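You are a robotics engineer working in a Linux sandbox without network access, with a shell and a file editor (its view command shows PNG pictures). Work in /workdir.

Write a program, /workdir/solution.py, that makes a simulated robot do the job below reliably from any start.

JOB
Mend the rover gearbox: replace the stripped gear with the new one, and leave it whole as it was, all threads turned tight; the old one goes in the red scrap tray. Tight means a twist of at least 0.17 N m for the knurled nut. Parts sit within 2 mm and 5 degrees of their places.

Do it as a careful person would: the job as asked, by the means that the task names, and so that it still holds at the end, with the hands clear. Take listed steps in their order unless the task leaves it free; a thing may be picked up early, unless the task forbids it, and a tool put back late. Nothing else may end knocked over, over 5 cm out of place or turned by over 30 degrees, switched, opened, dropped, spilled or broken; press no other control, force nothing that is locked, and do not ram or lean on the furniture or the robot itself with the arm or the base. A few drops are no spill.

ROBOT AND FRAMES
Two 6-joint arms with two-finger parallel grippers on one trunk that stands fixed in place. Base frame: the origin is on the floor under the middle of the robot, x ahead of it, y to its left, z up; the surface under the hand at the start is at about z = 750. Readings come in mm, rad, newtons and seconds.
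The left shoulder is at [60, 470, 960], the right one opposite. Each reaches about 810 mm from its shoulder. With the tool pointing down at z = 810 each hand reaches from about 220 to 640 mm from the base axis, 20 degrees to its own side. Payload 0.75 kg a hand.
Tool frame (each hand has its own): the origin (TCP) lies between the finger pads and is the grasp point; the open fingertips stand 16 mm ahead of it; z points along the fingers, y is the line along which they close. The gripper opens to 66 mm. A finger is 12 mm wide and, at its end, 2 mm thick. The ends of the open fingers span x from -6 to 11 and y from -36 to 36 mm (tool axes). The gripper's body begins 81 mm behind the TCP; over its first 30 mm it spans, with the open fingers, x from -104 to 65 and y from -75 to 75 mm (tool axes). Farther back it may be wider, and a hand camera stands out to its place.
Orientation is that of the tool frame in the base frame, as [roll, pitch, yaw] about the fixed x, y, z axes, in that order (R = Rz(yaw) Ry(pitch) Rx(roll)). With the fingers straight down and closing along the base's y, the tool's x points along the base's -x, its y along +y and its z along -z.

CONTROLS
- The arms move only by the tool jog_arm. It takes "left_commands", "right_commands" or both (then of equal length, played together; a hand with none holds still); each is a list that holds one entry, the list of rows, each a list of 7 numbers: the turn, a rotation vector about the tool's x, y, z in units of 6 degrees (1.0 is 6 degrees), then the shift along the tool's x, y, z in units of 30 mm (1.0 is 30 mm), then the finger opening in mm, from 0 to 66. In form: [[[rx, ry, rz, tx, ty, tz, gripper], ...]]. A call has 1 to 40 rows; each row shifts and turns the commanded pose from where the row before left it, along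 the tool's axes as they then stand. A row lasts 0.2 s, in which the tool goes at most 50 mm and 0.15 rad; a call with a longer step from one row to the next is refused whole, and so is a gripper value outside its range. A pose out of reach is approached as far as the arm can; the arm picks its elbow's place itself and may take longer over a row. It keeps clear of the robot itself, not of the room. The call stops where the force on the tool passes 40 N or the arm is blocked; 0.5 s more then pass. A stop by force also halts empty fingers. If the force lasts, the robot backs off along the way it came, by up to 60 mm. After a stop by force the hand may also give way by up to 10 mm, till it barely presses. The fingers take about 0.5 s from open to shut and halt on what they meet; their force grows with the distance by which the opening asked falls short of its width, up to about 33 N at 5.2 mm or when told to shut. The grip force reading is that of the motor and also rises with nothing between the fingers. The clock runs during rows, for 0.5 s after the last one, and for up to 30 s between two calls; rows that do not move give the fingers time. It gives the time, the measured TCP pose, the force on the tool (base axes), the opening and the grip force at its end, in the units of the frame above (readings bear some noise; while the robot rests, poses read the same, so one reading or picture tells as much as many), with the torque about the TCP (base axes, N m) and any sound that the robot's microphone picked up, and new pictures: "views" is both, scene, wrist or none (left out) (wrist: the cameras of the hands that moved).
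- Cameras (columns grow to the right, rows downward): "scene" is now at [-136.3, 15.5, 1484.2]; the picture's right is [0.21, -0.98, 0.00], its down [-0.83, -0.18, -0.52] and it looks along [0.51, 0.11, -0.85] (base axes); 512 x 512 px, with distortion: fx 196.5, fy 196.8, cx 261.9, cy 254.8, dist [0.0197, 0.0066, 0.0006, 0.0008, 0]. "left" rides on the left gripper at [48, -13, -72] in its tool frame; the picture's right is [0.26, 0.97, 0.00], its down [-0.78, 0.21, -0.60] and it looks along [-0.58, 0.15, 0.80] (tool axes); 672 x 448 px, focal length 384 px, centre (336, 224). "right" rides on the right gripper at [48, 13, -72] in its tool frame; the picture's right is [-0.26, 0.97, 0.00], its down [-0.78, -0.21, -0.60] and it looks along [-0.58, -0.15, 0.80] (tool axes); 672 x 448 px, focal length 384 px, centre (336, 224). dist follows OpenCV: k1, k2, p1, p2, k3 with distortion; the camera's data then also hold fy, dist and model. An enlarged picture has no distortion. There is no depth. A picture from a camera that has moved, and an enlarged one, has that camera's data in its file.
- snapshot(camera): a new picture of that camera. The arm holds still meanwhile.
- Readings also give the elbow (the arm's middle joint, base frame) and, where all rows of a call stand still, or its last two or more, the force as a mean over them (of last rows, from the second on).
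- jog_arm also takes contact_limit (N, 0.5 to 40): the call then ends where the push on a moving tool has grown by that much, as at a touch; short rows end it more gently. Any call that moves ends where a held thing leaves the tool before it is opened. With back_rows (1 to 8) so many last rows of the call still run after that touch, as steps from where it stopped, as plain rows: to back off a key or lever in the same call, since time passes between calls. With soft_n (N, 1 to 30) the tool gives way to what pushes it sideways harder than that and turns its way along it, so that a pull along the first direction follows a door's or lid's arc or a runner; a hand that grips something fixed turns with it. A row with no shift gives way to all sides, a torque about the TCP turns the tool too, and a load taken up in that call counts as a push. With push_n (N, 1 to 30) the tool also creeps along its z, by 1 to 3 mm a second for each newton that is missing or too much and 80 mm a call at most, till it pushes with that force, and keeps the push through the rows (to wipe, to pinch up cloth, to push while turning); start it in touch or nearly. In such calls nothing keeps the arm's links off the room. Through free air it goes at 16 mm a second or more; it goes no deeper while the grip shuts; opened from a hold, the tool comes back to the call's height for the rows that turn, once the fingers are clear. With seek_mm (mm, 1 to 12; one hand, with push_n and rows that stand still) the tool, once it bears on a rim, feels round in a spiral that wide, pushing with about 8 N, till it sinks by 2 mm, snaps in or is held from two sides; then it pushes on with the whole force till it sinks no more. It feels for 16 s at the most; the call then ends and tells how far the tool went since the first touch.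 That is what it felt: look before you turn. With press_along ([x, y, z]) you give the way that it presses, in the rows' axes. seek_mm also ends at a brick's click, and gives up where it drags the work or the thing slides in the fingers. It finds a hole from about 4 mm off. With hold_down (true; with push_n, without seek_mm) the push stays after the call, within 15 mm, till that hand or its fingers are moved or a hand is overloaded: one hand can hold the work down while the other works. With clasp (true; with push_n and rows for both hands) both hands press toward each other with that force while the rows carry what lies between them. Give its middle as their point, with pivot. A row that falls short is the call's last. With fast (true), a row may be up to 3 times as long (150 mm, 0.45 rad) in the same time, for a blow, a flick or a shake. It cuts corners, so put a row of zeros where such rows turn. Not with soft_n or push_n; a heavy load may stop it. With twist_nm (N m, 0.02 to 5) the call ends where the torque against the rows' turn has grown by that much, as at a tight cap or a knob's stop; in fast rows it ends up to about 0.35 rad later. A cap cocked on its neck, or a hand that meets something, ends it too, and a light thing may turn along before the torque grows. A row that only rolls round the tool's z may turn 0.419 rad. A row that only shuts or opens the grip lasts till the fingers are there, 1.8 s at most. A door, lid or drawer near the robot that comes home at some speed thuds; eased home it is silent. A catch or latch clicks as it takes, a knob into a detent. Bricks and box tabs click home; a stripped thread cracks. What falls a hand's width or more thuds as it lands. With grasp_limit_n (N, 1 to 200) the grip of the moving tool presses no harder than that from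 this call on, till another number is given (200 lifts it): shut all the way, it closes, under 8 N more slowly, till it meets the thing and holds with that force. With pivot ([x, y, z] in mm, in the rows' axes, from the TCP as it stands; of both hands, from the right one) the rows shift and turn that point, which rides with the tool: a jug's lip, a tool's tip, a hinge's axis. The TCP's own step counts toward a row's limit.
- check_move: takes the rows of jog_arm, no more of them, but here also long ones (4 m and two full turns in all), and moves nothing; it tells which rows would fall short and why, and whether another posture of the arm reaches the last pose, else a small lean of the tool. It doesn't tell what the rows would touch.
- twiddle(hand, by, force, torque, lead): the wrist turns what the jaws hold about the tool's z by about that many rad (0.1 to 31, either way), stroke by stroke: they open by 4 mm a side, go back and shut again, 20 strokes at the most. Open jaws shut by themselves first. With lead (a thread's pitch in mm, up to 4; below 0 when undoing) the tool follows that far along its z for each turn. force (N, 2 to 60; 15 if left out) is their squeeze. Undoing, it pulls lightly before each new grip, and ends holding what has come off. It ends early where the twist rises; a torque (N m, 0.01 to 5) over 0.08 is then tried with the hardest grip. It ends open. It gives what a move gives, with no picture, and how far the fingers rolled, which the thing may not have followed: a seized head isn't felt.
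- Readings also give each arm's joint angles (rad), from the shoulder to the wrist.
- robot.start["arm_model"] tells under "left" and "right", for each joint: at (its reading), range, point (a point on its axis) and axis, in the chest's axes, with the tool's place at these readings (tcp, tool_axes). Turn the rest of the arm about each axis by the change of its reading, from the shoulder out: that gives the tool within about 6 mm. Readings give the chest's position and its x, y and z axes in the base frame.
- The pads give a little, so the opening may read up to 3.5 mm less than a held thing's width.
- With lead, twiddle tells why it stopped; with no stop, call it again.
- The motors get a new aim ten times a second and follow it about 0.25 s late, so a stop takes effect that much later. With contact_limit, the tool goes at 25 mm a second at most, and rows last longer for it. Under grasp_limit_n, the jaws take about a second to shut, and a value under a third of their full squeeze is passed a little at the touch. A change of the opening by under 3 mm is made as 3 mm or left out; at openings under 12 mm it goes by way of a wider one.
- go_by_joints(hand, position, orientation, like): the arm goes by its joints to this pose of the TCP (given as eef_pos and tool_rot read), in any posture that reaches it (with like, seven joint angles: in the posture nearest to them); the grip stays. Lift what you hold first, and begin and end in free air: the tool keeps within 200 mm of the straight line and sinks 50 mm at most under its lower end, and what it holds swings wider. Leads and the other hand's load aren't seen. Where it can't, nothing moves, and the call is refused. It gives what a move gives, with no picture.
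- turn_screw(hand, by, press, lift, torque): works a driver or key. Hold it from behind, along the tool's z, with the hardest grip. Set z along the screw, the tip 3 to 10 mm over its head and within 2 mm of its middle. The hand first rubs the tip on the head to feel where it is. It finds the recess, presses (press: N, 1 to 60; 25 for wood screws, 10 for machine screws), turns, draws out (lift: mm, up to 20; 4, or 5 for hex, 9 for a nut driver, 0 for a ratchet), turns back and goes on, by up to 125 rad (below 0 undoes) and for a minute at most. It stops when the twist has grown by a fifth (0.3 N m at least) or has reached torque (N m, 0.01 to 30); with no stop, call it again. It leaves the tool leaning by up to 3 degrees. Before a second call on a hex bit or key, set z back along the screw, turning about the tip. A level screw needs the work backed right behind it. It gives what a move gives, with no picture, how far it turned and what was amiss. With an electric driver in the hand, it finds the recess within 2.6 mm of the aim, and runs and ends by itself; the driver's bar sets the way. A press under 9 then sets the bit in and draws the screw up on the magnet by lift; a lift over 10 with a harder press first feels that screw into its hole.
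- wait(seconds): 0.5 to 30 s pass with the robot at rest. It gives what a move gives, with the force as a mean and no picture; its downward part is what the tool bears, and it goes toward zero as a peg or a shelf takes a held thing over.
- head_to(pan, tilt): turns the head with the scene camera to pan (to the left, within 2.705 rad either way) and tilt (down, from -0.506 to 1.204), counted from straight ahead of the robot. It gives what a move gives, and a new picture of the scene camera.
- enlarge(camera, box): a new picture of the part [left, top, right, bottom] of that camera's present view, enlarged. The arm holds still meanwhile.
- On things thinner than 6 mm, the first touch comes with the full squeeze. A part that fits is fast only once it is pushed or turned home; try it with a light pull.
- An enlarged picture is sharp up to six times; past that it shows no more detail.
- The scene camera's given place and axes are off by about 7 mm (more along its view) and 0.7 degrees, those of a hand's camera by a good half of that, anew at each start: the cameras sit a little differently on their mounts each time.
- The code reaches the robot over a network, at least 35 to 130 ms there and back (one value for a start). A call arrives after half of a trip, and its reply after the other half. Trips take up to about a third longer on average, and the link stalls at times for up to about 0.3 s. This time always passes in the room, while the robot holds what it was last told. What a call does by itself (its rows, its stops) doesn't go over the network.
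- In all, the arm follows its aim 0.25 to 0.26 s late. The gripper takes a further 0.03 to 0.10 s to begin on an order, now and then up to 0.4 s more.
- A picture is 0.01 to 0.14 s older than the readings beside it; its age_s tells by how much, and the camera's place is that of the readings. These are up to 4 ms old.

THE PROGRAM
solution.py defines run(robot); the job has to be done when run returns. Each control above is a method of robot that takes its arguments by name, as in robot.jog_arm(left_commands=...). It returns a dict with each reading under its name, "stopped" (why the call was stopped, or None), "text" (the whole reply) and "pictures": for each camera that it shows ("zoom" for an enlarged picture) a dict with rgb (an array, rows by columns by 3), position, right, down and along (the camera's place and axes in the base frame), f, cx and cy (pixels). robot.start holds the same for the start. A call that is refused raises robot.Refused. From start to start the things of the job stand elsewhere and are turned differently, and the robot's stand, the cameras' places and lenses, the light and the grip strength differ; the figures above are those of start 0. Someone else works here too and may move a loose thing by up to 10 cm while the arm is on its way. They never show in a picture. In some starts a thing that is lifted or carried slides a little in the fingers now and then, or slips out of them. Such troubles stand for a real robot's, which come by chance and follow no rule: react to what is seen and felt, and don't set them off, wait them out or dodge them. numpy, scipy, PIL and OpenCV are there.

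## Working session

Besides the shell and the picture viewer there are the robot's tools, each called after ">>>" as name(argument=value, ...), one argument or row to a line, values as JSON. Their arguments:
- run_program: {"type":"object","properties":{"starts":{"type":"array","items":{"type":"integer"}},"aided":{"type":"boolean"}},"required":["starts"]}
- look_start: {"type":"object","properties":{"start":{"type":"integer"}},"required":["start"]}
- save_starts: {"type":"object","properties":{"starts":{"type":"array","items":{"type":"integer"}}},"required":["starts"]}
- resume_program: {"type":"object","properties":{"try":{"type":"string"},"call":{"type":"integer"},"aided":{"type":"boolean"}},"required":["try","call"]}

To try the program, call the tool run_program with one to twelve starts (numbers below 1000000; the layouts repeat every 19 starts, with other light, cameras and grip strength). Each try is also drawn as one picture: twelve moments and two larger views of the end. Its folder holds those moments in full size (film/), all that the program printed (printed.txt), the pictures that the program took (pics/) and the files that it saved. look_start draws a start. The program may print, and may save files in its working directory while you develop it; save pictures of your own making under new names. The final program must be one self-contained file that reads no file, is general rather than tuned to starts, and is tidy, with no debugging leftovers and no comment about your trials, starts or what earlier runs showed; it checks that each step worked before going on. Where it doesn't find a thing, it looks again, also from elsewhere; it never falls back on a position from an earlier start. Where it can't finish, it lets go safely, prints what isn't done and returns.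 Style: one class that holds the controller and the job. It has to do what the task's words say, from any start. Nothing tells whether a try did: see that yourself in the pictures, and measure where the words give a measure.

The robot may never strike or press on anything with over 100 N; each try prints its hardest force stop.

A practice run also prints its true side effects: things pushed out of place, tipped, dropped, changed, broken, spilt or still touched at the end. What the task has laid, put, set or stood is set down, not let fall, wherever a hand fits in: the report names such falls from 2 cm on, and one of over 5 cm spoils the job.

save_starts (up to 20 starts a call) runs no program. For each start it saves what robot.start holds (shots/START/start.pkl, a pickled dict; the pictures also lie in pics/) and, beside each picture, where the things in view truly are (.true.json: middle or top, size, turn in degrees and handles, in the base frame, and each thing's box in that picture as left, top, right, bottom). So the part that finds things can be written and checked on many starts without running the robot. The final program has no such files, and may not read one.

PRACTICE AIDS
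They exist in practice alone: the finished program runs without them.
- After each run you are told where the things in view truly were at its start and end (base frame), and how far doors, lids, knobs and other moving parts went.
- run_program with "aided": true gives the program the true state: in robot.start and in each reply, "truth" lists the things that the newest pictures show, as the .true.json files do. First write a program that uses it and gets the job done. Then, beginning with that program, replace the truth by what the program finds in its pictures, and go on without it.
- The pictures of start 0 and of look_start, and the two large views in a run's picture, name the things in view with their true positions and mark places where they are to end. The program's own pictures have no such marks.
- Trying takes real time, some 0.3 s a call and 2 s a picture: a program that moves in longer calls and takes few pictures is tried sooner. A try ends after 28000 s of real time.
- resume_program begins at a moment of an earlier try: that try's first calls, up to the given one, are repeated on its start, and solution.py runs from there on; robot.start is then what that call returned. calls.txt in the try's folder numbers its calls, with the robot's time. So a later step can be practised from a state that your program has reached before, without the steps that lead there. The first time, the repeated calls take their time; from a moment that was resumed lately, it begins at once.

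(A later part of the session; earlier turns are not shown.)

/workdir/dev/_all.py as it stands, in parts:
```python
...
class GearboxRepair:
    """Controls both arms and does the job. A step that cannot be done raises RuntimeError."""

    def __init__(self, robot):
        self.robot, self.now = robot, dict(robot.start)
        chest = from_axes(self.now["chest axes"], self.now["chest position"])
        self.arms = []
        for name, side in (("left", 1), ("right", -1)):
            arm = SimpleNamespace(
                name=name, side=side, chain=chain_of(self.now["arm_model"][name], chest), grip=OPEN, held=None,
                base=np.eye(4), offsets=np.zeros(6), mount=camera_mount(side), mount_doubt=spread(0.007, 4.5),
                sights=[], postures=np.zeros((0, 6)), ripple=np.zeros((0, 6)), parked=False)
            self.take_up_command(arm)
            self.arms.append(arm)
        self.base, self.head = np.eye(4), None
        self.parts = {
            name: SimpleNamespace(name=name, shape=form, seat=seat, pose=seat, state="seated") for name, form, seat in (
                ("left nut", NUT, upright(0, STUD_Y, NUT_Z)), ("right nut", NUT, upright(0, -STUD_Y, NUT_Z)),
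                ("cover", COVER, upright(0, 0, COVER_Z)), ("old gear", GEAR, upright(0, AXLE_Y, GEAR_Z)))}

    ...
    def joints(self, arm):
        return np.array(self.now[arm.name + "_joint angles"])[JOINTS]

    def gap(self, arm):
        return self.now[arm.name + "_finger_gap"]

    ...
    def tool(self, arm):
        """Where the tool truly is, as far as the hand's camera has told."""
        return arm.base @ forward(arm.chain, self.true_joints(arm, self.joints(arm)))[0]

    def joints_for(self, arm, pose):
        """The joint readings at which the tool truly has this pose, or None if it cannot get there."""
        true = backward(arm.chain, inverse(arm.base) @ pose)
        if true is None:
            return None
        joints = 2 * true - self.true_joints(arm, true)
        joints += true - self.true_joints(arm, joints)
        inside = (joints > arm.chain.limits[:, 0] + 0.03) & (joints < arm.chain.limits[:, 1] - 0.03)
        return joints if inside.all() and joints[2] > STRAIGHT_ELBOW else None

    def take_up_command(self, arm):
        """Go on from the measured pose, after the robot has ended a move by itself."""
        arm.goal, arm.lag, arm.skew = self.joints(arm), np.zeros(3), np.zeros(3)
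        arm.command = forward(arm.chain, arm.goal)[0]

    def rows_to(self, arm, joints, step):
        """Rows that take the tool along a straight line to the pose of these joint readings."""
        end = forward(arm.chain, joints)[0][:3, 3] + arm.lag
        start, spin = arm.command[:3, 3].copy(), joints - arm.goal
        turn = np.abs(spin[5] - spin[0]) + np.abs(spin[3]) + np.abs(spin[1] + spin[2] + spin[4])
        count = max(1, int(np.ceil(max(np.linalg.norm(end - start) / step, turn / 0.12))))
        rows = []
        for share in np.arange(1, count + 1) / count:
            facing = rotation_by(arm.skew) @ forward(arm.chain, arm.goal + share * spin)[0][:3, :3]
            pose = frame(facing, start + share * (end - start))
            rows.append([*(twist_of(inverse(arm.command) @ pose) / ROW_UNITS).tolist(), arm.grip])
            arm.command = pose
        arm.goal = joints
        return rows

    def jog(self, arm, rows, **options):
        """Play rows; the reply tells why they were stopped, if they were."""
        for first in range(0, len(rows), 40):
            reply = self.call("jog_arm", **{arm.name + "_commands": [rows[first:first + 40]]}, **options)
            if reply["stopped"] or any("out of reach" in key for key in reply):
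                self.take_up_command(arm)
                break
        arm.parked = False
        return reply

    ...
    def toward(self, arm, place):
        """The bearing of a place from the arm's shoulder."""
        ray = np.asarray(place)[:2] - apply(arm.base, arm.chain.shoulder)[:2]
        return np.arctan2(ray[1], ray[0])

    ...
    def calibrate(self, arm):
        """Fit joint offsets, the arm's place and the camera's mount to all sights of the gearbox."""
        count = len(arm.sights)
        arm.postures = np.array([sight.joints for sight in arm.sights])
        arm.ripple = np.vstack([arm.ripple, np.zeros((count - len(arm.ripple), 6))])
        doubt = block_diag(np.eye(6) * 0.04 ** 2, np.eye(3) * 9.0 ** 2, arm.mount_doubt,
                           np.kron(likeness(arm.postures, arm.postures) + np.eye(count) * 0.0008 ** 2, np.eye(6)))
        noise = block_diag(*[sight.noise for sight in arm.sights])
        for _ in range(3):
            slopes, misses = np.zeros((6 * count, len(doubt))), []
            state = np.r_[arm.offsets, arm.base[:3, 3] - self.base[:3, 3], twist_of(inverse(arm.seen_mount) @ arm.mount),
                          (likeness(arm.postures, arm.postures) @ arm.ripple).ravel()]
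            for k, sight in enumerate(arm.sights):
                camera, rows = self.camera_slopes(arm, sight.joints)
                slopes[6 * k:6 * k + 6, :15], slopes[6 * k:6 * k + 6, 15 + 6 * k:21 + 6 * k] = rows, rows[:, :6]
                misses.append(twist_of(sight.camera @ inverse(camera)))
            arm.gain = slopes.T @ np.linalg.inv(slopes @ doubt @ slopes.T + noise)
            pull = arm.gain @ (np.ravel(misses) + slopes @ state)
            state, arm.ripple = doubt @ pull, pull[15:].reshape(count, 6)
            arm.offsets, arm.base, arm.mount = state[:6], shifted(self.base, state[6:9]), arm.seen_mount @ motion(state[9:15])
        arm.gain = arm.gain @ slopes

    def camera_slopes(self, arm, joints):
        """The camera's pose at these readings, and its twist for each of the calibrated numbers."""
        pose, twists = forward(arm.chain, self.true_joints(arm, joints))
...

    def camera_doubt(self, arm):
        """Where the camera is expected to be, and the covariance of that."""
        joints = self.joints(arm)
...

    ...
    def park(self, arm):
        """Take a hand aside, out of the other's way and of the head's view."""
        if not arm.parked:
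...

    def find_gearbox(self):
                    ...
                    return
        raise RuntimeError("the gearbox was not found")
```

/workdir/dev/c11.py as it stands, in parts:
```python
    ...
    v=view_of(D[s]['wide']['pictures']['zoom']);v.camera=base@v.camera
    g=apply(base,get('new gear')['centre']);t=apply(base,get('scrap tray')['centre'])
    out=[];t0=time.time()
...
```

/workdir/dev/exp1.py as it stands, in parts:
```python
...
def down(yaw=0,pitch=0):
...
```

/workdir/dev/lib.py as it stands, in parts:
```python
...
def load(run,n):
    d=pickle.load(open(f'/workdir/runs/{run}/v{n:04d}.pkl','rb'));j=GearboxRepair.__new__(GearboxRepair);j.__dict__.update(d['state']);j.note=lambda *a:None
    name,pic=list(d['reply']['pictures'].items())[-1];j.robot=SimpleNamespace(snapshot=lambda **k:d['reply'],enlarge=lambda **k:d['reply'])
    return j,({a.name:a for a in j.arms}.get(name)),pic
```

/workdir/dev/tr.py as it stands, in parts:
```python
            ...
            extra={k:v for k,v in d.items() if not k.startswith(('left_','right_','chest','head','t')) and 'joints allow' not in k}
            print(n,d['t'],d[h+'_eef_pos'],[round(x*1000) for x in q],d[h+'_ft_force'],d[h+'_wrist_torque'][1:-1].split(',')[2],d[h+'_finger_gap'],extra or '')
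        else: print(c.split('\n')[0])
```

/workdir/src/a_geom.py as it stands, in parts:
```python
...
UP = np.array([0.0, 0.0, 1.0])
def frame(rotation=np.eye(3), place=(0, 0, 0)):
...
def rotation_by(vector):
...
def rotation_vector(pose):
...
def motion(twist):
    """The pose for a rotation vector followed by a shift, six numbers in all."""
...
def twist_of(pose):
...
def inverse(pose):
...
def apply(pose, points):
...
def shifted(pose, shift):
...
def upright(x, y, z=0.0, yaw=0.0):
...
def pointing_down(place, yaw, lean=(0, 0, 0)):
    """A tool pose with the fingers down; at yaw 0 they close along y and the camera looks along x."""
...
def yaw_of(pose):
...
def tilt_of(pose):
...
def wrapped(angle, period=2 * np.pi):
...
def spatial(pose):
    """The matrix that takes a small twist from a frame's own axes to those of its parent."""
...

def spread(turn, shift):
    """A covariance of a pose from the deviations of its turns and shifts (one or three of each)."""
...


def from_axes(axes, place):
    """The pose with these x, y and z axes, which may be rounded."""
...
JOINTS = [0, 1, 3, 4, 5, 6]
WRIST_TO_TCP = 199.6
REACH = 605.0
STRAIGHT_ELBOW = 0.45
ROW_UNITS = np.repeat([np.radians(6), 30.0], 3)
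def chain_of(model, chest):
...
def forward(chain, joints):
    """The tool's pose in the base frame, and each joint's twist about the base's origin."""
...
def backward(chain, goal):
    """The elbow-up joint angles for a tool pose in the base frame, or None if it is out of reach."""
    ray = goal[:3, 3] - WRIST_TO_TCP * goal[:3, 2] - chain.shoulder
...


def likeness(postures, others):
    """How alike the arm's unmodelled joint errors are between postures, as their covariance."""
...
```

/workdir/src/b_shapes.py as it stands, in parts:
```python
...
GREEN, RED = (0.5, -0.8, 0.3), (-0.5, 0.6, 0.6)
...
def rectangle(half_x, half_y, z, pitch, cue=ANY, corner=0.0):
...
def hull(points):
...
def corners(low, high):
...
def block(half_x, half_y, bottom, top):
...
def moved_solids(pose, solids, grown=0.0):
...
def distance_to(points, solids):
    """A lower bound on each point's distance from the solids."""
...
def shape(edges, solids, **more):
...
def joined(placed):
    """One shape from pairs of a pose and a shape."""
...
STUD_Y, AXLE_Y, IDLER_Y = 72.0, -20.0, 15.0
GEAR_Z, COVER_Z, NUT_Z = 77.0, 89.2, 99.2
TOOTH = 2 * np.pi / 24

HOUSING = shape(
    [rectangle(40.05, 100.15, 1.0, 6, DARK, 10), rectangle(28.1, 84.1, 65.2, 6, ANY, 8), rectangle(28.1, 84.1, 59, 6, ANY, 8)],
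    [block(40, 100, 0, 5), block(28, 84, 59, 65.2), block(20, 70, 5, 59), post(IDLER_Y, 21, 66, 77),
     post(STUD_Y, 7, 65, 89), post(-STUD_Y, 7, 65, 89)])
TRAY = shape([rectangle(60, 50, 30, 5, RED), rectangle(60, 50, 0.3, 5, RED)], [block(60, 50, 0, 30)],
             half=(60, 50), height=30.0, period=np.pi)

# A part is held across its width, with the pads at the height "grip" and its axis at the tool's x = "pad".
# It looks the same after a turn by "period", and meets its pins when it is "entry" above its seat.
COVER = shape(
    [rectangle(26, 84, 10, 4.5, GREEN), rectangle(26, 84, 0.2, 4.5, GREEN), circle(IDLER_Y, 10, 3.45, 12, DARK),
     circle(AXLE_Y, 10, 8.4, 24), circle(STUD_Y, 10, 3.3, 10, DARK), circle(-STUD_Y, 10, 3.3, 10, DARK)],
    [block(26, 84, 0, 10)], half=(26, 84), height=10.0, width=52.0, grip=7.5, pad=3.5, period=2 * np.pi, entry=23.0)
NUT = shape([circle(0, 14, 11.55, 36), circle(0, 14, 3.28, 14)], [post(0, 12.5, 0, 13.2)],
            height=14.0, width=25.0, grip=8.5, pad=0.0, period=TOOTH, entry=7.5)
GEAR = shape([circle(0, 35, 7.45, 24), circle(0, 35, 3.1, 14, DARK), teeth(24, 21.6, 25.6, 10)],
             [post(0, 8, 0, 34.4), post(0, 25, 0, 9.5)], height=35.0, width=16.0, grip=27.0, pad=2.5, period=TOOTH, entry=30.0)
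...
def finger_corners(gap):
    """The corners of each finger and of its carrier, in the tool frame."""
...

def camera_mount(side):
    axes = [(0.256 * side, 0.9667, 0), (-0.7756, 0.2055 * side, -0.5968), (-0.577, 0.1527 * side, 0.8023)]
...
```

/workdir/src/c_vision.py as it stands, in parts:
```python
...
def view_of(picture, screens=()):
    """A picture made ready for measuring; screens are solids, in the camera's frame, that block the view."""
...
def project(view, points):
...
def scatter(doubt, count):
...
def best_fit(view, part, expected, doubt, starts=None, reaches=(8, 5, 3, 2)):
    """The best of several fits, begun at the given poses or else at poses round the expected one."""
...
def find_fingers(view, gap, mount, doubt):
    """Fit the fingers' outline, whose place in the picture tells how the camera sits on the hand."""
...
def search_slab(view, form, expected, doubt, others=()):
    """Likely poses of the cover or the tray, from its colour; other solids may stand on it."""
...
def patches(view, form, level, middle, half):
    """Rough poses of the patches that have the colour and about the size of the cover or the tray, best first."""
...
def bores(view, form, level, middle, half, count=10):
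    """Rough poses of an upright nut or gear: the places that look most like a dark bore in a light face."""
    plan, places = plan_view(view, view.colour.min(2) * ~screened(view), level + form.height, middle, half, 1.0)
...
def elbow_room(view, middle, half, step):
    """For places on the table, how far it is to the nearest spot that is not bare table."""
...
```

View /workdir/pics/m.png

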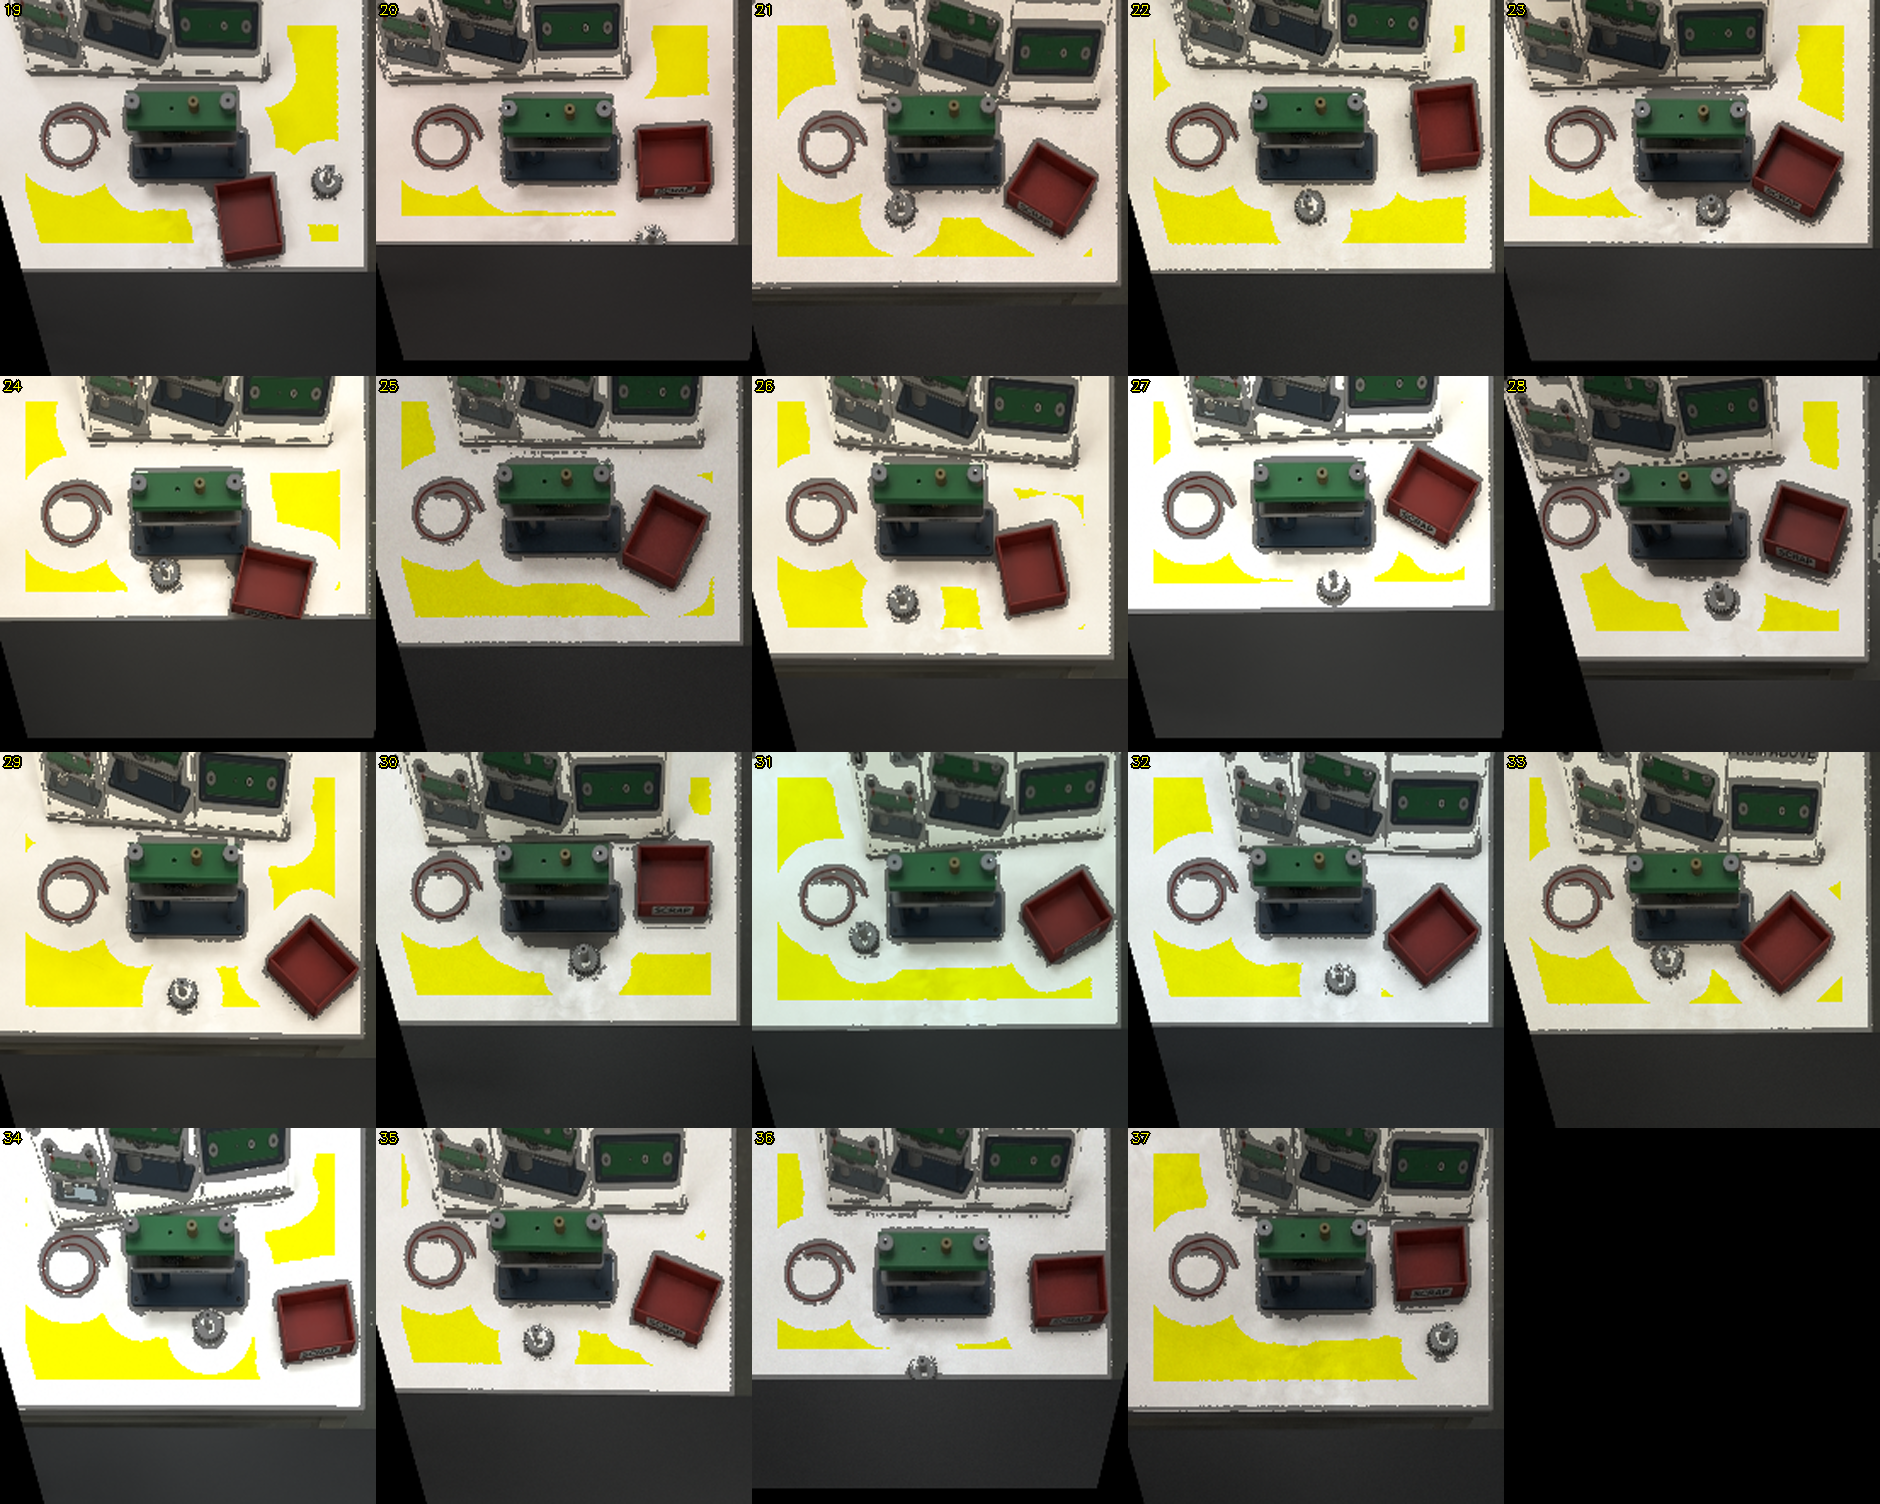

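```bash
cd /workdir && python3 - <<'E'
s=open('src/b_shapes.py').read()
s=s.replace('''TRAY = shape([rectangle(60, 50, 30, 5, RED), rectangle(60, 50, 0.3, 5, RED)], [block(60, 50, 0, 30)],
             half=(60, 50), height=30.0, period=np.pi)
''','''TRAY = shape([rectangle(60, 50, 30, 5, RED), rectangle(60, 50, 0.3, 5, RED)], [block(60, 50, 0, 30)],
             half=(60, 50), height=30.0, period=np.pi)
TRAY_FLOOR = 4.0
TRAY_WALLS = [hull(corners(low, (60, 50, 30)) * (side, side, 1)) for low in ((55, -50, 0), (-60, 45, 0)) for side in (-1, 1)]
''')
s=s.replace('''def camera_mount(side):''','''def hand_points(gap):
    """Points that fill the fingers, the camera and the underside of the gripper's body, in the tool frame."""
    pieces = finger_corners(gap) + [corners((25, -40, -81), (68, 40, -58)), corners((-104, -75, -86), (65, 75, -81))]
    grid = np.mgrid[-100:68:9, -72:73:9, -82:16:8].reshape(3, -1).T
    return np.vstack(pieces + [grid[distance_to(grid, [hull(piece) for piece in pieces]) < 0]])


def holding(form, lean, turn=0.0):
    """A part's pose in the frame of a tool that holds it, leaning about the line along which it closes."""
    tool = upright(0, 0, form.grip, turn) @ pointing_down((0, 0, 0), 0, (0, -lean, 0)) @ frame(place=(-form.pad, 0, -PAD_Z))
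    return inverse(tool)


def camera_mount(side):''')
s=s.replace("TOOTH = 2 * np.pi / 24\n","TOOTH = 2 * np.pi / 24\nPAD_Z = 10.0\n")
open('src/b_shapes.py','w').write(s)
E
cat > src/d_control.py <<'E'
# ---------------------------------------------------------------------------------------- the job

OPEN = 66.0
TABLE_Z = 750.0
TRAVEL_Z = 175.0
WORK_AREA = np.array([[200.0, -330.0, TABLE_Z], [200.0, 380.0, TABLE_Z], [620.0, 0.0, TABLE_Z]])
SURVEY_AREA = np.array([[-200.0, -300.0, 0.0], [-200.0, 390.0, 0.0], [130.0, 0.0, 0.0]])
PLATFORM = hull(corners((-300, -700, 0), (180, 700, 835)))
BACK_OFF = np.array([0.0, -0.032, -0.02, 0.0, 0.052, 0.0])
ASIDE = np.array([0.014, 0.0, 0.0, 0.0, 0.0, 0.0])
STROKE = 2.95
STROKE_LEAD = STROKE / np.pi
NUT_FREE = 6.2


class GearboxRepair:
    """Controls both arms and does the job.

    A thing that is not where it was thought to be raises LookupError, upon which it is looked for
    and the step is begun again. A step that cannot be done raises RuntimeError.
    """

    def __init__(self, robot):
        self.robot, self.now = robot, dict(robot.start)
        chest = from_axes(self.now["chest axes"], self.now["chest position"])
        self.arms = []
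        for name, side in (("left", 1), ("right", -1)):
            arm = SimpleNamespace(
                name=name, side=side, chain=chain_of(self.now["arm_model"][name], chest), grip=OPEN, held=None,
                base=np.eye(4), offsets=np.zeros(6), mount=camera_mount(side), mount_doubt=spread(0.007, 4.5),
                sights=[], postures=np.zeros((0, 6)), ripple=np.zeros((0, 6)), lag=np.zeros(3), skew=np.zeros(3), parked=False)
            self.take_up_command(arm)
            self.arms.append(arm)
        self.base, self.head = np.eye(4), None
        self.things = [
            SimpleNamespace(name=name, shape=form, seat=seat, pose=seat, state=state) for name, form, seat, state in (
                ("left nut", NUT, upright(0, STUD_Y, NUT_Z), "seated"), ("right nut", NUT, upright(0, -STUD_Y, NUT_Z), "seated"),
                ("cover", COVER, upright(0, 0, COVER_Z), "seated"), ("old gear", GEAR, upright(0, AXLE_Y, GEAR_Z), "seated"),
                ("new gear", GEAR, upright(0, AXLE_Y, GEAR_Z), "lost"), ("scrap tray", TRAY, None, "lost"))]
        *self.nuts, self.cover, self.old_gear, self.new_gear, self.tray = self.things

    # ------------------------------------------------------------------------- readings and motion

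    def call(self, control, **arguments):
        reply = getattr(self.robot, control)(**arguments)
        self.now.update({key: value for key, value in reply.items() if key != "pictures"})
        return reply

    def joints(self, arm):
        return np.array(self.now[arm.name + "_joint angles"])[JOINTS]

    def gap(self, arm):
        return self.now[arm.name + "_finger_gap"]

    def twist(self, arm):
        """The torque with which the hand turns what it holds clockwise, as seen from above."""
        return self.now[arm.name + "_wrist_torque"][2]

    def true_joints(self, arm, joints):
        return joints + arm.offsets + likeness(joints, arm.postures)[0] @ arm.ripple

    def tool(self, arm):
        """Where the tool truly is, as far as the hand's camera has told."""
        return arm.base @ forward(arm.chain, self.true_joints(arm, self.joints(arm)))[0]

    def joints_for(self, arm, pose):
        """The joint readings at which the tool truly has this pose, or None if it cannot get there."""
        true = backward(arm.chain, inverse(arm.base) @ pose)
        if true is None:
            return None
        joints = 2 * true - self.true_joints(arm, true)
        joints += true - self.true_joints(arm, joints)
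        inside = (joints > arm.chain.limits[:, 0] + 0.03) & (joints < arm.chain.limits[:, 1] - 0.03)
        return joints if inside.all() and joints[2] > STRAIGHT_ELBOW else None

    def toward(self, arm, place):
        """The bearing of a place from the arm's shoulder."""
        ray = np.asarray(place)[:2] - apply(arm.base, arm.chain.shoulder)[:2]
        return np.arctan2(ray[1], ray[0])

    def reaching(self, arm, pose):
        """The joint readings for a pose, leaning about the pads as far as the arm needs to get there."""
        pads = frame(place=apply(pose, (0, 0, PAD_Z)))
        bearing = self.toward(arm, pads[:3, 3])
        for lean in np.arange(0, 0.8, 0.004):
            leaning = frame(rotation_by(lean * np.array([np.sin(bearing), -np.cos(bearing), 0])))
            joints = self.joints_for(arm, pads @ leaning @ inverse(pads) @ pose)
            if joints is not None:
                return joints
        raise RuntimeError(f"the {arm.name} hand cannot reach {pose[:3, 3].round()}")

    def take_up_command(self, arm):
        """Go on from the measured pose, after the robot has ended a move by itself."""
        arm.goal = self.joints(arm)
        arm.command = forward(arm.chain, arm.goal)[0]

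    def rows_to(self, arm, joints, step=35.0):
        """Rows that take the tool along a straight line to the pose of these joint readings."""
        end = forward(arm.chain, joints)[0][:3, 3] + arm.lag
        start, spin = arm.command[:3, 3].copy(), joints - arm.goal
        turn = np.abs(spin[5] - spin[0]) + np.abs(spin[3]) + np.abs(spin[1] + spin[2] + spin[4])
        count = max(1, int(np.ceil(max(np.linalg.norm(end - start) / step, turn / 0.11))))
        rows = []
        for share in np.arange(1, count + 1) / count:
            facing = rotation_by(arm.skew) @ forward(arm.chain, arm.goal + share * spin)[0][:3, :3]
            pose = frame(facing, start + share * (end - start))
            rows.append([*(twist_of(inverse(arm.command) @ pose) / ROW_UNITS).tolist(), arm.grip])
            arm.command = pose
        arm.goal = joints
        return rows

    def roll_of(self, arm, joints):
        """The wrist's angle about the tool's z, which is clockwise as seen from above."""
        return joints[5] * np.sign(arm.chain.axes[5] @ arm.chain.tool[:3, 2])

    def roll_rows(self, arm, roll, step=0.41):
        """Rows that turn the wrist alone until it stands at this angle."""
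        turn = roll - self.roll_of(arm, arm.goal)
        count = int(abs(turn) / step) + 1
        arm.goal, arm.command = np.r_[arm.goal[:5], self.roll_of(arm, np.full(6, roll))], arm.command @ upright(0, 0, 0, turn)
        return [[0.0, 0.0, float(turn / count / ROW_UNITS[2]), 0.0, 0.0, 0.0, arm.grip]] * count

    def grip_rows(self, arm, opening, count=2):
        arm.grip = float(opening)
        return [[0.0] * 6 + [arm.grip]] * count

    def jog(self, arm, rows, **options):
        """Play rows, and tell whether all of them were played."""
        arm.parked = False
        for first in range(0, len(rows), 40):
            reply = self.call("jog_arm", **{arm.name + "_commands": [rows[first:first + 40]]}, **options)
            cut_short = reply["stopped"] or any("out of reach" in key for key in reply)
            if cut_short:
                self.take_up_command(arm)
                break
        if arm.held and self.gap(arm) < arm.held.shape.width - 6:
            self.lose(arm)
        return not cut_short

    def lose(self, arm):
        part, arm.held = arm.held, None
        part.state, part.pose = "lost", upright(*self.tool(arm)[:2, 3])
        raise LookupError(f"the {part.name} slipped from the fingers")

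    def move(self, arm, *poses, step=35.0):
        return self.jog(arm, [row for pose in poses for row in self.rows_to(arm, self.reaching(arm, pose), step)])

    def travel(self, arm, pose):
        """Go to a pose by way of the travelling height, unless it is straight above or below."""
        ends = self.tool(arm), pose
        far = np.linalg.norm((ends[0] - pose)[:2, 3]) > 15 or abs(wrapped(yaw_of(ends[0]) - yaw_of(pose))) > 0.4
        way = [shifted(end, UP * (TRAVEL_Z - end[2, 3])) for end in ends if far and end[2, 3] < TRAVEL_Z - 5]
        for _ in range(3):
            if self.move(arm, *way, pose):
                return
            way = [shifted(self.tool(arm), UP * 30)] + way[-1:]
        raise RuntimeError(f"the {arm.name} arm is blocked")

    def approach(self, arm, pose, within=0.5, tries=5):
        """Come down on a pose. Friction makes the joints trail their command, so they always arrive
        from the same side, and what they still miss by is added to the command for the next try."""
        joints = self.reaching(arm, pose)
        pose = arm.base @ forward(arm.chain, self.true_joints(arm, joints))[0]
        for _ in range(tries):
            rows = [row for detour in (BACK_OFF, BACK_OFF + ASIDE, BACK_OFF) for row in self.rows_to(arm, joints + detour)]
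            self.jog(arm, rows + self.rows_to(arm, joints, 11))
            tool = self.tool(arm)
            miss, skew = pose[:3, 3] - tool[:3, 3], rotation_vector(pose @ inverse(tool))
            askew = np.linalg.norm(skew) > 0.012 + 0.004 * within
            arm.lag = np.clip(arm.lag + miss @ arm.base[:3, :3], -20, 20)
            arm.skew = np.clip(arm.skew + askew * skew @ arm.base[:3, :3], -0.03, 0.03) 
            if np.hypot(*miss[:2]) < within and abs(miss[2]) < within + 0.7 and not askew:
                arm.lag[:2] -= (miss @ arm.base[:3, :3])[:2]
                return True
        return False

    def lower(self, arm, pose, beyond=3.0, lead=4.0):
        """Lower the tool towards a pose until something stops it, and tell how far above the pose that is.
        The command never leads the tool by more than a few millimetres, which keeps the push light."""
        left = self.tool(arm)[2, 3] - pose[2, 3]
        while True:
            aim = max(left - lead, -beyond)
            self.move(arm, shifted(pose, UP * aim), step=3)
            before, left = left, self.tool(arm)[2, 3] - pose[2, 3]
            if before - left < 0.6 or aim == -beyond:
                return left

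    def park(self, arm):
        """Take a hand aside, out of the other's way and of the head's view."""
        if not arm.parked:
            tool = self.tool(arm)
            if arm.sights and tool[2, 3] < TRAVEL_Z - 5:
                self.move(arm, shifted(tool, UP * (TRAVEL_Z - tool[2, 3])))
            arm.grip = OPEN
            arm.parked = self.jog(arm, self.rows_to(arm, backward(arm.chain, pointing_down((280, 420 * arm.side, 1010), 0))))

    def make_way(self, arm):
        self.park(self.arms[arm is self.arms[0]])

    # --------------------------------------------------------------------------------- calibrating

    def gearbox(self, without=None):
        """The housing with the parts that sit in it; gears have play, so their edges are left out."""
        seated = [part for part in self.things if part.state == "seated" and part is not without]
        whole = joined([(np.eye(4), HOUSING)] + [(part.seat, part.shape) for part in seated])
        whole.edges = joined([(np.eye(4), HOUSING)] + [(part.seat, part.shape) for part in seated if part.shape is not GEAR]).edges
        return whole

    def calibrate(self, arm):
        """Fit joint offsets, the arm's place and the camera's mount to all sights of the gearbox."""
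        count = len(arm.sights)
        arm.postures = np.array([sight.joints for sight in arm.sights])
        arm.ripple = np.vstack([arm.ripple, np.zeros((count - len(arm.ripple), 6))])
        doubt = block_diag(np.eye(6) * 0.04 ** 2, np.eye(3) * 9.0 ** 2, arm.mount_doubt,
                           np.kron(likeness(arm.postures, arm.postures) + np.eye(count) * 0.0008 ** 2, np.eye(6)))
        noise = block_diag(*[sight.noise for sight in arm.sights])
        for _ in range(3):
            slopes, misses = np.zeros((6 * count, len(doubt))), []
            state = np.r_[arm.offsets, arm.base[:3, 3] - self.base[:3, 3], twist_of(inverse(arm.seen_mount) @ arm.mount),
                          (likeness(arm.postures, arm.postures) @ arm.ripple).ravel()]
            for k, sight in enumerate(arm.sights):
                camera, rows = self.camera_slopes(arm, sight.joints)
                slopes[6 * k:6 * k + 6, :15], slopes[6 * k:6 * k + 6, 15 + 6 * k:21 + 6 * k] = rows, rows[:, :6]
                misses.append(twist_of(sight.camera @ inverse(camera)))
            arm.gain = slopes.T @ np.linalg.inv(slopes @ doubt @ slopes.T + noise)
            pull = arm.gain @ (np.ravel(misses) + slopes @ state)
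            state, arm.ripple = doubt @ pull, pull[15:].reshape(count, 6)
            arm.offsets, arm.base, arm.mount = state[:6], shifted(self.base, state[6:9]), arm.seen_mount @ motion(state[9:15])
        arm.gain = arm.gain @ slopes

    def camera_slopes(self, arm, joints):
        """The camera's pose at these readings, and its twist for each of the calibrated numbers."""
        pose, twists = forward(arm.chain, self.true_joints(arm, joints))
        camera = arm.base @ pose @ arm.mount
        return camera, np.c_[spatial(arm.base) @ twists, np.eye(6)[:, 3:], spatial(camera)]

    def camera_doubt(self, arm):
        """Where the camera is expected to be, and the covariance of that."""
        joints = self.joints(arm)
        camera, rows = self.camera_slopes(arm, joints)
        shared = block_diag(np.eye(6) * 0.04 ** 2, np.eye(3) * 9.0 ** 2, arm.mount_doubt)
        doubt = rows @ shared @ rows.T + rows[:, :6] @ rows[:, :6].T * (0.004 ** 2 + 0.0015 ** 2)
        if arm.sights:
            link = np.c_[rows @ shared, rows[:, :6] @ np.kron(likeness(joints, arm.postures), np.eye(6))]
            doubt = doubt - link @ arm.gain @ link.T
        return camera, doubt + spread(0.001, 0.3)

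    def anchor(self, arm, view):
        """Fit the gearbox in a hand's picture and renew the arm's calibration with it."""
        camera, doubt = self.camera_doubt(arm)
        gearbox, starts = self.gearbox(), None
        if len(arm.sights) < 2:
            seat = self.cover.seat
            standing = moved_solids(inverse(seat), self.gearbox(self.cover).solids[len(HOUSING.solids):])
            starts = search_slab(view, COVER, inverse(camera) @ seat, moved_doubt(inverse(seat), doubt), standing)
            starts = [start @ inverse(seat) for start in starts]
        fit = best_fit(view, gearbox, inverse(camera), doubt * 2, starts)
        if fit.support < 30 or fit.share < 0.35:
            return False
        noise = np.linalg.inv(fit.information + np.linalg.inv(spread(0.05, 10))) + spread(0.0008, 0.1)
        arm.sights.append(SimpleNamespace(joints=self.joints(arm), camera=inverse(fit.pose), noise=noise))
        self.calibrate(arm)
        return True

    def measure_mount(self, arm):
        """Find out how the camera sits on the hand, from the fingers as they show against the table."""
        picture = self.robot.start["pictures"][arm.name]
        for place in ((330, 250, 980), (300, 150, 930), (350, 350, 930)):
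            fit = find_fingers(view_of(picture), self.gap(arm), arm.mount, moved_doubt(arm.mount, arm.mount_doubt))
            if fit.share > 0.6:
                arm.seen_mount = arm.mount = inverse(fit.pose)
                information = spatial(arm.mount).T @ fit.information @ spatial(arm.mount)
                arm.mount_doubt = np.linalg.inv(np.linalg.inv(arm.mount_doubt) + information) + spread(0, 0.15)
                return
            self.make_way(arm)
            self.jog(arm, self.rows_to(arm, backward(arm.chain, pointing_down(np.multiply(place, (1, arm.side, 1)), 0))))
            picture = self.call("snapshot", camera=arm.name)["pictures"][arm.name]
        raise RuntimeError(f"the {arm.name} camera does not show the fingers")

    def find_gearbox(self):
        """Find the gearbox with the head; from then on places are given in its frame."""
        whole, seat = self.gearbox(), self.cover.seat
        standing = moved_solids(inverse(seat), self.gearbox(self.cover).solids[len(HOUSING.solids):])
        for pan in (0.0, 0.3, -0.3):
            self.head = view_of(self.call("head_to", pan=pan, tilt=0.95)["pictures"]["scene"])
            wide = self.overview(WORK_AREA * (1, 1 + 2 * abs(pan), 1))
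            for place in patches(wide, COVER, TABLE_Z + COVER_Z, (400, 0), 500):
                doubt, fits = spread((0.015, 0.015, 0.03), (8, 8, 10)), []
                near = self.overview(apply(place, corners((-50, -130, -COVER_Z), (50, 130, 20))))
                for yaw in (0, np.pi):
                    expected = inverse(near.camera) @ place @ upright(0, 0, 0, yaw)
                    starts = [start @ inverse(seat) for start in search_slab(near, COVER, expected, doubt, standing)]
                    fits.append(best_fit(near, whole, expected @ inverse(seat), doubt, starts))
                fit = max(fits, key=lambda each: each.merit)
                if fit.share > 0.38:
                    self.base = inverse(near.camera @ fit.pose)
                    return
        raise RuntimeError("the gearbox was not found")

    def get_bearings(self, arm):
        """Calibrate an arm from two sights of the closed gearbox, taken well above it."""
        self.make_way(arm)
        arm.base = self.base.copy()
        for back in (0, 50, 100, 25, 75):
            for x, y, yaw in ((-10, 90, -1.4), (-60, 70, -0.8)):
                place = np.array([x, y * arm.side, 0]) * (1 + back / 90) + UP * 205
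                pose = pointing_down(place, yaw * arm.side)
                if len(arm.sights) < 2 and self.within_lean(arm, pose, 0.5):
                    self.move(arm, pose)
                    self.look(arm)

    def within_lean(self, arm, pose, lean):
        ray = pose[:3, 3] + UP * WRIST_TO_TCP * np.cos(lean) - apply(arm.base, arm.chain.shoulder)
        return np.hypot(np.hypot(*ray[:2]) - WRIST_TO_TCP * np.sin(lean), ray[2]) < REACH - 10

E
cat > src/e_job.py <<'E'
    # -------------------------------------------------------------------------------------- looking

    def overview(self, points):
        """An enlarged picture from the head that takes in these points."""
        pixels = project(self.head, apply(inverse(self.base @ self.head.camera), points))
        middle, half = (pixels.min(0) + pixels.max(0)) / 2, np.ptp(pixels, axis=0).max() / 2
        box = np.clip(np.r_[middle - half, middle + half], 0, 511)
        view = view_of(self.call("enlarge", camera="scene", box=[int(edge) for edge in box])["pictures"]["zoom"])
        view.camera = self.base @ view.camera
        return view

    def survey(self):
        """The table round the gearbox as the head sees it, with the empty hands out of the way."""
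        for arm in self.arms:
            if not arm.held:
                self.park(arm)
        return self.overview(SURVEY_AREA)

    def look(self, arm):
        """Take a picture with a hand, and learn from it how the hand holds its part and where the hand is."""
        picture = self.call("snapshot", camera=arm.name)["pictures"][arm.name]
        view = view_of(picture, moved_solids(inverse(arm.mount), [hull(piece) for piece in finger_corners(self.gap(arm))], 1.0))
        if arm.held:
            self.measure_hold(arm, view)
            view.screens += moved_solids(inverse(arm.mount) @ arm.held.in_hand, arm.held.shape.solids, 2.0)
        view.anchored = self.anchor(arm, view)
        view.camera = self.tool(arm) @ arm.mount
        return view

    def measure_hold(self, arm, view):
        """A held part can slide along the pads and turn about the line between them."""
        part = arm.held
        expected, pads = inverse(arm.mount) @ part.in_hand, inverse(part.in_hand) @ frame(place=(part.shape.pad, 0, PAD_Z))
        for scale in (1, 4, 4):
            doubt = spread((0.008, 0.03 * scale, 0.01), (1.5 * scale, 0.5, 1.5 * scale))
            doubt = moved_doubt(pads, doubt) + spread((0, 0, 0.06 * (part.shape is GEAR)), 0)
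            starts = [expected] + [expected @ motion(twist) for twist in scatter(doubt, 10 * scale)]
            fit = best_fit(view, part.shape, expected, doubt, starts)
            if fit.share > 0.4:
                part.in_hand = arm.mount @ fit.pose
                return True
        return False

    def fit_near(self, view, thing, place, doubt, wide=False):
        """Fit a thing near a place; the result's pose is in the gearbox's frame."""
        form, expected, starts = thing.shape, inverse(view.camera) @ place, None
        view = SimpleNamespace(**vars(view))
        view.screens = view.screens + moved_solids(inverse(view.camera), self.gearbox(thing).solids, 0.3)
        if form is GEAR:
            starts = [expected @ upright(0, 0, 0, TOOTH * k / 3) @ motion(twist) for k in (-1, 0, 1) for twist in scatter(doubt, 3) * (0, 0, 0, 1, 1, 1)]
        elif wide and form is not NUT:
            starts = search_slab(view, form, expected, doubt)
        fit = best_fit(view, form, expected, doubt, starts)
        fit.pose, fit.good = view.camera @ fit.pose, fit.share > 0.35 and fit.support > 0.15 * len(form.edges)
        return fit

    def spot(self, view, thing):
        """Look for a loose thing in a picture, first where it was, and note its pose if it shows."""
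        form, fits = thing.shape, []
        turn = 0.02 if form is NUT else 0.1
        if thing.state == "loose":
            fits = [self.fit_near(view, thing, thing.pose, spread((0.008, 0.008, turn), (4, 4, 3)), True)]
        if not any(fit.good for fit in fits):
            middle = view.camera[:2, 3] if view.camera[2, 3] < 500 else (-40, 40)
            if form in (NUT, GEAR):
                places, doubt = bores(view, form, 0, middle, 350), spread((0.008, 0.008, turn), (2, 2, 4))
            else:
                turns = np.arange(0, form.period - 1, np.pi)
                places = [place @ upright(0, 0, 0, yaw) for place in patches(view, form, 0, middle, 400)[:3] for yaw in turns]
                doubt = spread((0.008, 0.008, 0.12), (12, 12, 4))
            others = [other.pose for other in self.things if other is not thing and other.state == "loose"]
            places = [place for place in places if all(np.linalg.norm((place - other)[:2, 3]) > 18 for other in others)]
            fits = [self.fit_near(view, thing, place, doubt, True) for place in places]
        fits = [fit for fit in fits if fit.good]
        if fits:
            pose = max(fits, key=lambda fit: fit.merit).pose
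            thing.state, thing.pose = "loose", upright(*pose[:3, 3], yaw_of(pose))
        return bool(fits)

    def find(self, thing):
        """Look for a loose thing with the head, and then with the hands all round the gearbox."""
        if self.spot(self.survey(), thing):
            return
        for x, y, yaw in ((30, 130, -1.2), (10, -130, 1.2), (-130, 120, -1.0), (-130, -150, 1.0), (-60, 260, -0.5), (-60, -230, 0.3)):
            pose = pointing_down((x, y, 215), yaw)
            for arm in sorted(self.arms, key=lambda each: -each.side * y):
                if len(arm.sights) > 1 and not any(each.held for each in self.arms if each is not arm) and self.within_lean(arm, pose, 0.4):
                    self.make_way(arm)
                    self.travel(arm, pose)
                    if self.spot(self.look(arm), thing):
                        return
                    break
        raise RuntimeError(f"the {thing.name} was not found")

    # ------------------------------------------------------------------------------------- planning

    def obstacles(self, part, place):
        """What a hand has to keep clear of when it holds a part at a place off the gearbox."""
        top = 114 if any(nut.state == "seated" for nut in self.nuts) else 112 if self.cover.state == "seated" else 107
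        leaflet = np.array([[-0.98, 0, 0.2, 0.98 * max(104, place[0, 3] + 70)]])
        solids = [HOUSING.solids[0], block(28, 84, 0, top), leaflet] + moved_solids(self.base, [PLATFORM])
        for thing in self.things:
            if thing.state == "loose" and thing is not part:
                solids += moved_solids(thing.pose, TRAY_WALLS if thing is self.tray else thing.shape.solids)
        return solids

    def stance(self, arm, part, place, in_hand, room=4.0):
        """The best tool pose that has the part at this place, or None if there is none with so much room."""
        form, bearing = part.shape, self.toward(arm, place[:3, 3])
        poses = [place @ upright(0, 0, 0, yaw) @ inverse(in_hand) for yaw in np.arange(0, 6.2, form.period)]
        seated = place[2, 3] > 40
        outward = 3 * np.array([np.cos(bearing), np.sin(bearing), 0]) + UP * (form.entry + 6 if seated else 12)
        hand, solids, best = hand_points(self.opening(form)), self.obstacles(part, place), None
        for pose in sorted(poses, key=lambda each: abs(wrapped(yaw_of(each) - bearing))):
            if self.joints_for(arm, shifted(pose, outward)) is not None:
                clearance = np.inf if seated else distance_to(apply(pose, hand), solids).min()
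                if clearance > room:
                    best, room = pose, clearance + 1
                if clearance > 14:
                    break
        return best

    def opening(self, form):
        return min(OPEN, form.width + 20)

    def plan(self, part, goal=None):
        """The arm and the most upright hold with which a part can be taken, and then put at the goal."""
        places = [part.pose] + ([] if goal is None else [goal])
        for lean in np.arange(0, 0.56, 0.025):
            for arm in self.arms:
                for turn in (-np.pi / 2 * arm.side, np.pi / 2 * arm.side) if part is self.cover else (0,):
                    in_hand = holding(part.shape, lean, turn)
                    if len(arm.sights) > 1 and all(self.stance(arm, part, place, in_hand) is not None for place in places):
                        return arm, in_hand
        return None, None

    def free_spot(self, view, arm, part, in_hand, keep_clear=()):
        """The nearest place of bare table where the hand can set a part down."""
        room, places = elbow_room(view, (-40, 50), 340, 4.0)
        for pose, form in [(thing.pose, thing.shape) for thing in self.things if thing.state == "loose" and thing is not part] + list(keep_clear):
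            room = np.minimum(room, distance_to(places.reshape(-1, 3), moved_solids(pose, form.solids)).reshape(room.shape) - 10)
        if part is self.cover:
            room = cv2.erode(room, np.ones((1, 35)), borderValue=0) - 4
        places, room = places[::3, ::3].reshape(-1, 3), room[::3, ::3].ravel()
        cost = np.hypot(places[:, 0] + 90, places[:, 1] - 150 * arm.side) + 15 * np.maximum(0, 52 - room)
        for k in np.argsort(cost):
            if room[k] > 32 and places[k, 0] < 60:
                place = upright(*places[k])
                if self.stance(arm, part, place, in_hand, 10) is not None:
                    return place
        raise RuntimeError(f"there is no room on the table for the {part.name}")

    # ------------------------------------------------------------------------------------- handling

    def refresh(self, view, part):
        """Measure the pose of a part that is about to be taken."""
        if part.state == "loose":
            seen = self.spot(view, part)
        else:
            fit = self.fit_near(view, part, part.pose, spread((0.005, 0.005, 0.1 if part.shape is GEAR else 0.005), 1.0))
            seen = fit.good
            if seen:
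                part.pose = upright(*fit.pose[:3, 3], yaw_of(fit.pose))
        if not seen:
            part.state = "lost"
            raise LookupError(f"the {part.name} is not where it was")

    def reach_for(self, arm, part, in_hand):
        """Bring the open fingers round a part, looking again on the way."""
        self.make_way(arm)
        arm.grip = self.opening(part.shape)
        for height in (45, 10, 0):
            before, grasp = part.pose, self.stance(arm, part, part.pose, in_hand, 2)
            if grasp is None:
                raise LookupError(f"the {part.name} cannot be taken as planned")
            if height > 10:
                self.travel(arm, shifted(grasp, UP * height))
            else:
                self.approach(arm, shifted(grasp, UP * height), 0.5 + 0.2 * height)
            if height:
                self.refresh(self.look(arm), part)
            if np.linalg.norm((part.pose - before)[:2, 3]) > 14:
                raise LookupError(f"the {part.name} has been moved")
        return grasp

    def take(self, arm, part, in_hand):
        grasp = self.reach_for(arm, part, in_hand)
        self.jog(arm, self.grip_rows(arm, 0))
        if abs(self.gap(arm) - part.shape.width + 1) > 4:
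            self.jog(arm, self.grip_rows(arm, self.opening(part.shape)))
            self.move(arm, shifted(grasp, UP * 50))
            raise LookupError(f"the fingers missed the {part.name}")
        rise = part.shape.entry + 20 if part.state == "seated" else 30
        arm.held, part.in_hand, part.state = part, inverse(self.tool(arm)) @ part.pose, "held"
        part.in_hand[1, 3] -= apply(part.in_hand, (0, 0, part.shape.grip))[1]
        self.move(arm, shifted(grasp, UP * (rise - 6)), shifted(grasp, UP * rise), step=7)
        self.look(arm)

    def let_go(self, arm, state):
        """Ease off the push, open the fingers and rise clear of the part."""
        part, tool = arm.held, self.tool(arm)
        pose = tool @ part.in_hand
        arm.held, part.state, part.pose = None, state, upright(*pose[:3, 3], yaw_of(pose))
        self.jog(arm, self.rows_to(arm, self.joints(arm)) + self.grip_rows(arm, self.opening(part.shape), 3))
        self.move(arm, shifted(tool, UP * 45), step=15)

    def set_down(self, arm, place):
        part = arm.held
        pose = self.stance(arm, part, place, part.in_hand, 0)
        if pose is None:
            raise RuntimeError(f"the {part.name} cannot be set down")
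        self.travel(arm, shifted(pose, UP * 40))
        self.look(arm)
        pose = self.stance(arm, part, place, part.in_hand, 0)
        self.approach(arm, shifted(pose, UP * 10), 3)
        self.lower(arm, pose, 12)
        self.let_go(arm, "loose")
        self.refresh(self.look(arm), part)

    def put_in(self, arm):
        """Lower the held cover or gear over its pins until it sits."""
        part = arm.held
        for turn in (0, 1, -1, 1.5, 0, 1, -1):
            seat = part.seat @ upright(0, 0, 0, turn * TOOTH / 3 * (part is not self.cover))
            pose = self.line_up(arm, seat)
            if self.lower(arm, pose) < 1.8:
                self.let_go(arm, "seated")
                return
            self.move(arm, shifted(pose, UP * (part.shape.entry + 25)), step=7)
        raise RuntimeError(f"the {part.name} does not go in")

    def line_up(self, arm, seat):
        """Bring the held part just above its pins, and return the tool pose that would seat it."""
        part = arm.held
        for height in (25, 5, 4):
            pose = self.stance(arm, part, seat, part.in_hand)
            if pose is None:
                raise LookupError(f"the {part.name} has turned in the fingers")
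            above = shifted(pose, UP * (part.shape.entry + height))
            self.travel(arm, above) if height > 5 else self.approach(arm, above, 0.4 if height < 5 else 1.5)
            if height > 4:
                self.look(arm)
        return pose

    def unscrew(self, arm, nut):
        """Undo a nut in strokes of nearly a turn, and end with it in the hand."""
        in_hand = holding(NUT, 0)
        nut.state, nut.pose = "turning", nut.pose
        for attempt in range(6):
            self.reach_over_nut(arm, nut)
            strokes = int((NUT_FREE - 0.45 - (nut.pose[2, 3] - NUT_Z)) / STROKE_LEAD)
            for _ in range(max(strokes, 1)):
                self.jog(arm, self.grip_rows(arm, 35, 1) + self.roll_rows(arm, STROKE))
                self.jog(arm, self.grip_rows(arm, 0) + self.roll_rows(arm, -STROKE))
            if strokes > 0:
                nut.pose = shifted(nut.pose, UP * strokes * STROKE_LEAD)
            else:
                tool = self.tool(arm)
                arm.held, nut.in_hand = nut, inverse(tool) @ upright(0, 0, STROKE_LEAD) @ nut.pose
                self.move(arm, shifted(tool, UP * 18), step=6)
                if self.tool(arm)[2, 3] - tool[2, 3] > 4:
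                    nut.state = "held"
                    self.move(arm, shifted(tool, UP * 35))
                    self.jog(arm, self.roll_rows(arm, 0))
                    self.look(arm)
                    return
                self.move(arm, tool)
                arm.held = None
            self.jog(arm, self.grip_rows(arm, 40, 1) + self.roll_rows(arm, 0))
        raise RuntimeError(f"the {nut.name} does not come off")

    def reach_over_nut(self, arm, nut):
        """Centre the open fingers on a nut that is on its stud."""
        self.make_way(arm)
        arm.grip = 40.0
        for height in (35, 6, 0):
            place = nut.pose[:3, 3] + UP * (height + max(0, 2 - (nut.pose[2, 3] - NUT_Z)))
            pose = upright(*place, self.toward(arm, place)) @ inverse(holding(NUT, 0))
            if height > 6:
                if np.linalg.norm((self.tool(arm) - pose)[:2, 3]) < 10:
                    continue
                self.travel(arm, pose)
            else:
                self.approach(arm, pose, 0.5 + 0.2 * height)
            if height:
                self.refresh(self.look(arm), nut)

    def nut_arm(self, nut):
        """The arm that stands most upright over a nut's stud."""
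        def lean(arm):
            pose = upright(*nut.seat[:3, 3], self.toward(arm, nut.seat[:3, 3])) @ upright(0, 0, 8) @ inverse(holding(NUT, 0))
            if len(arm.sights) < 2 or not self.within_lean(arm, pose, 0.3):
                return np.inf
            return round(tilt_of(arm.base @ forward(arm.chain, self.true_joints(arm, self.reaching(arm, pose)))[0]), 3)
        return min(self.arms, key=lean)
E
python3 - <<'E'
s=open('/workdir/src/a_geom.py').read()
s=s.replace('''def spread(turn, shift):''','''def moved_doubt(pose, doubt):
    return spatial(pose) @ doubt @ spatial(pose).T


def spread(turn, shift):''')
open('/workdir/src/a_geom.py','w').write(s)
E
```

```text
(no output)
```

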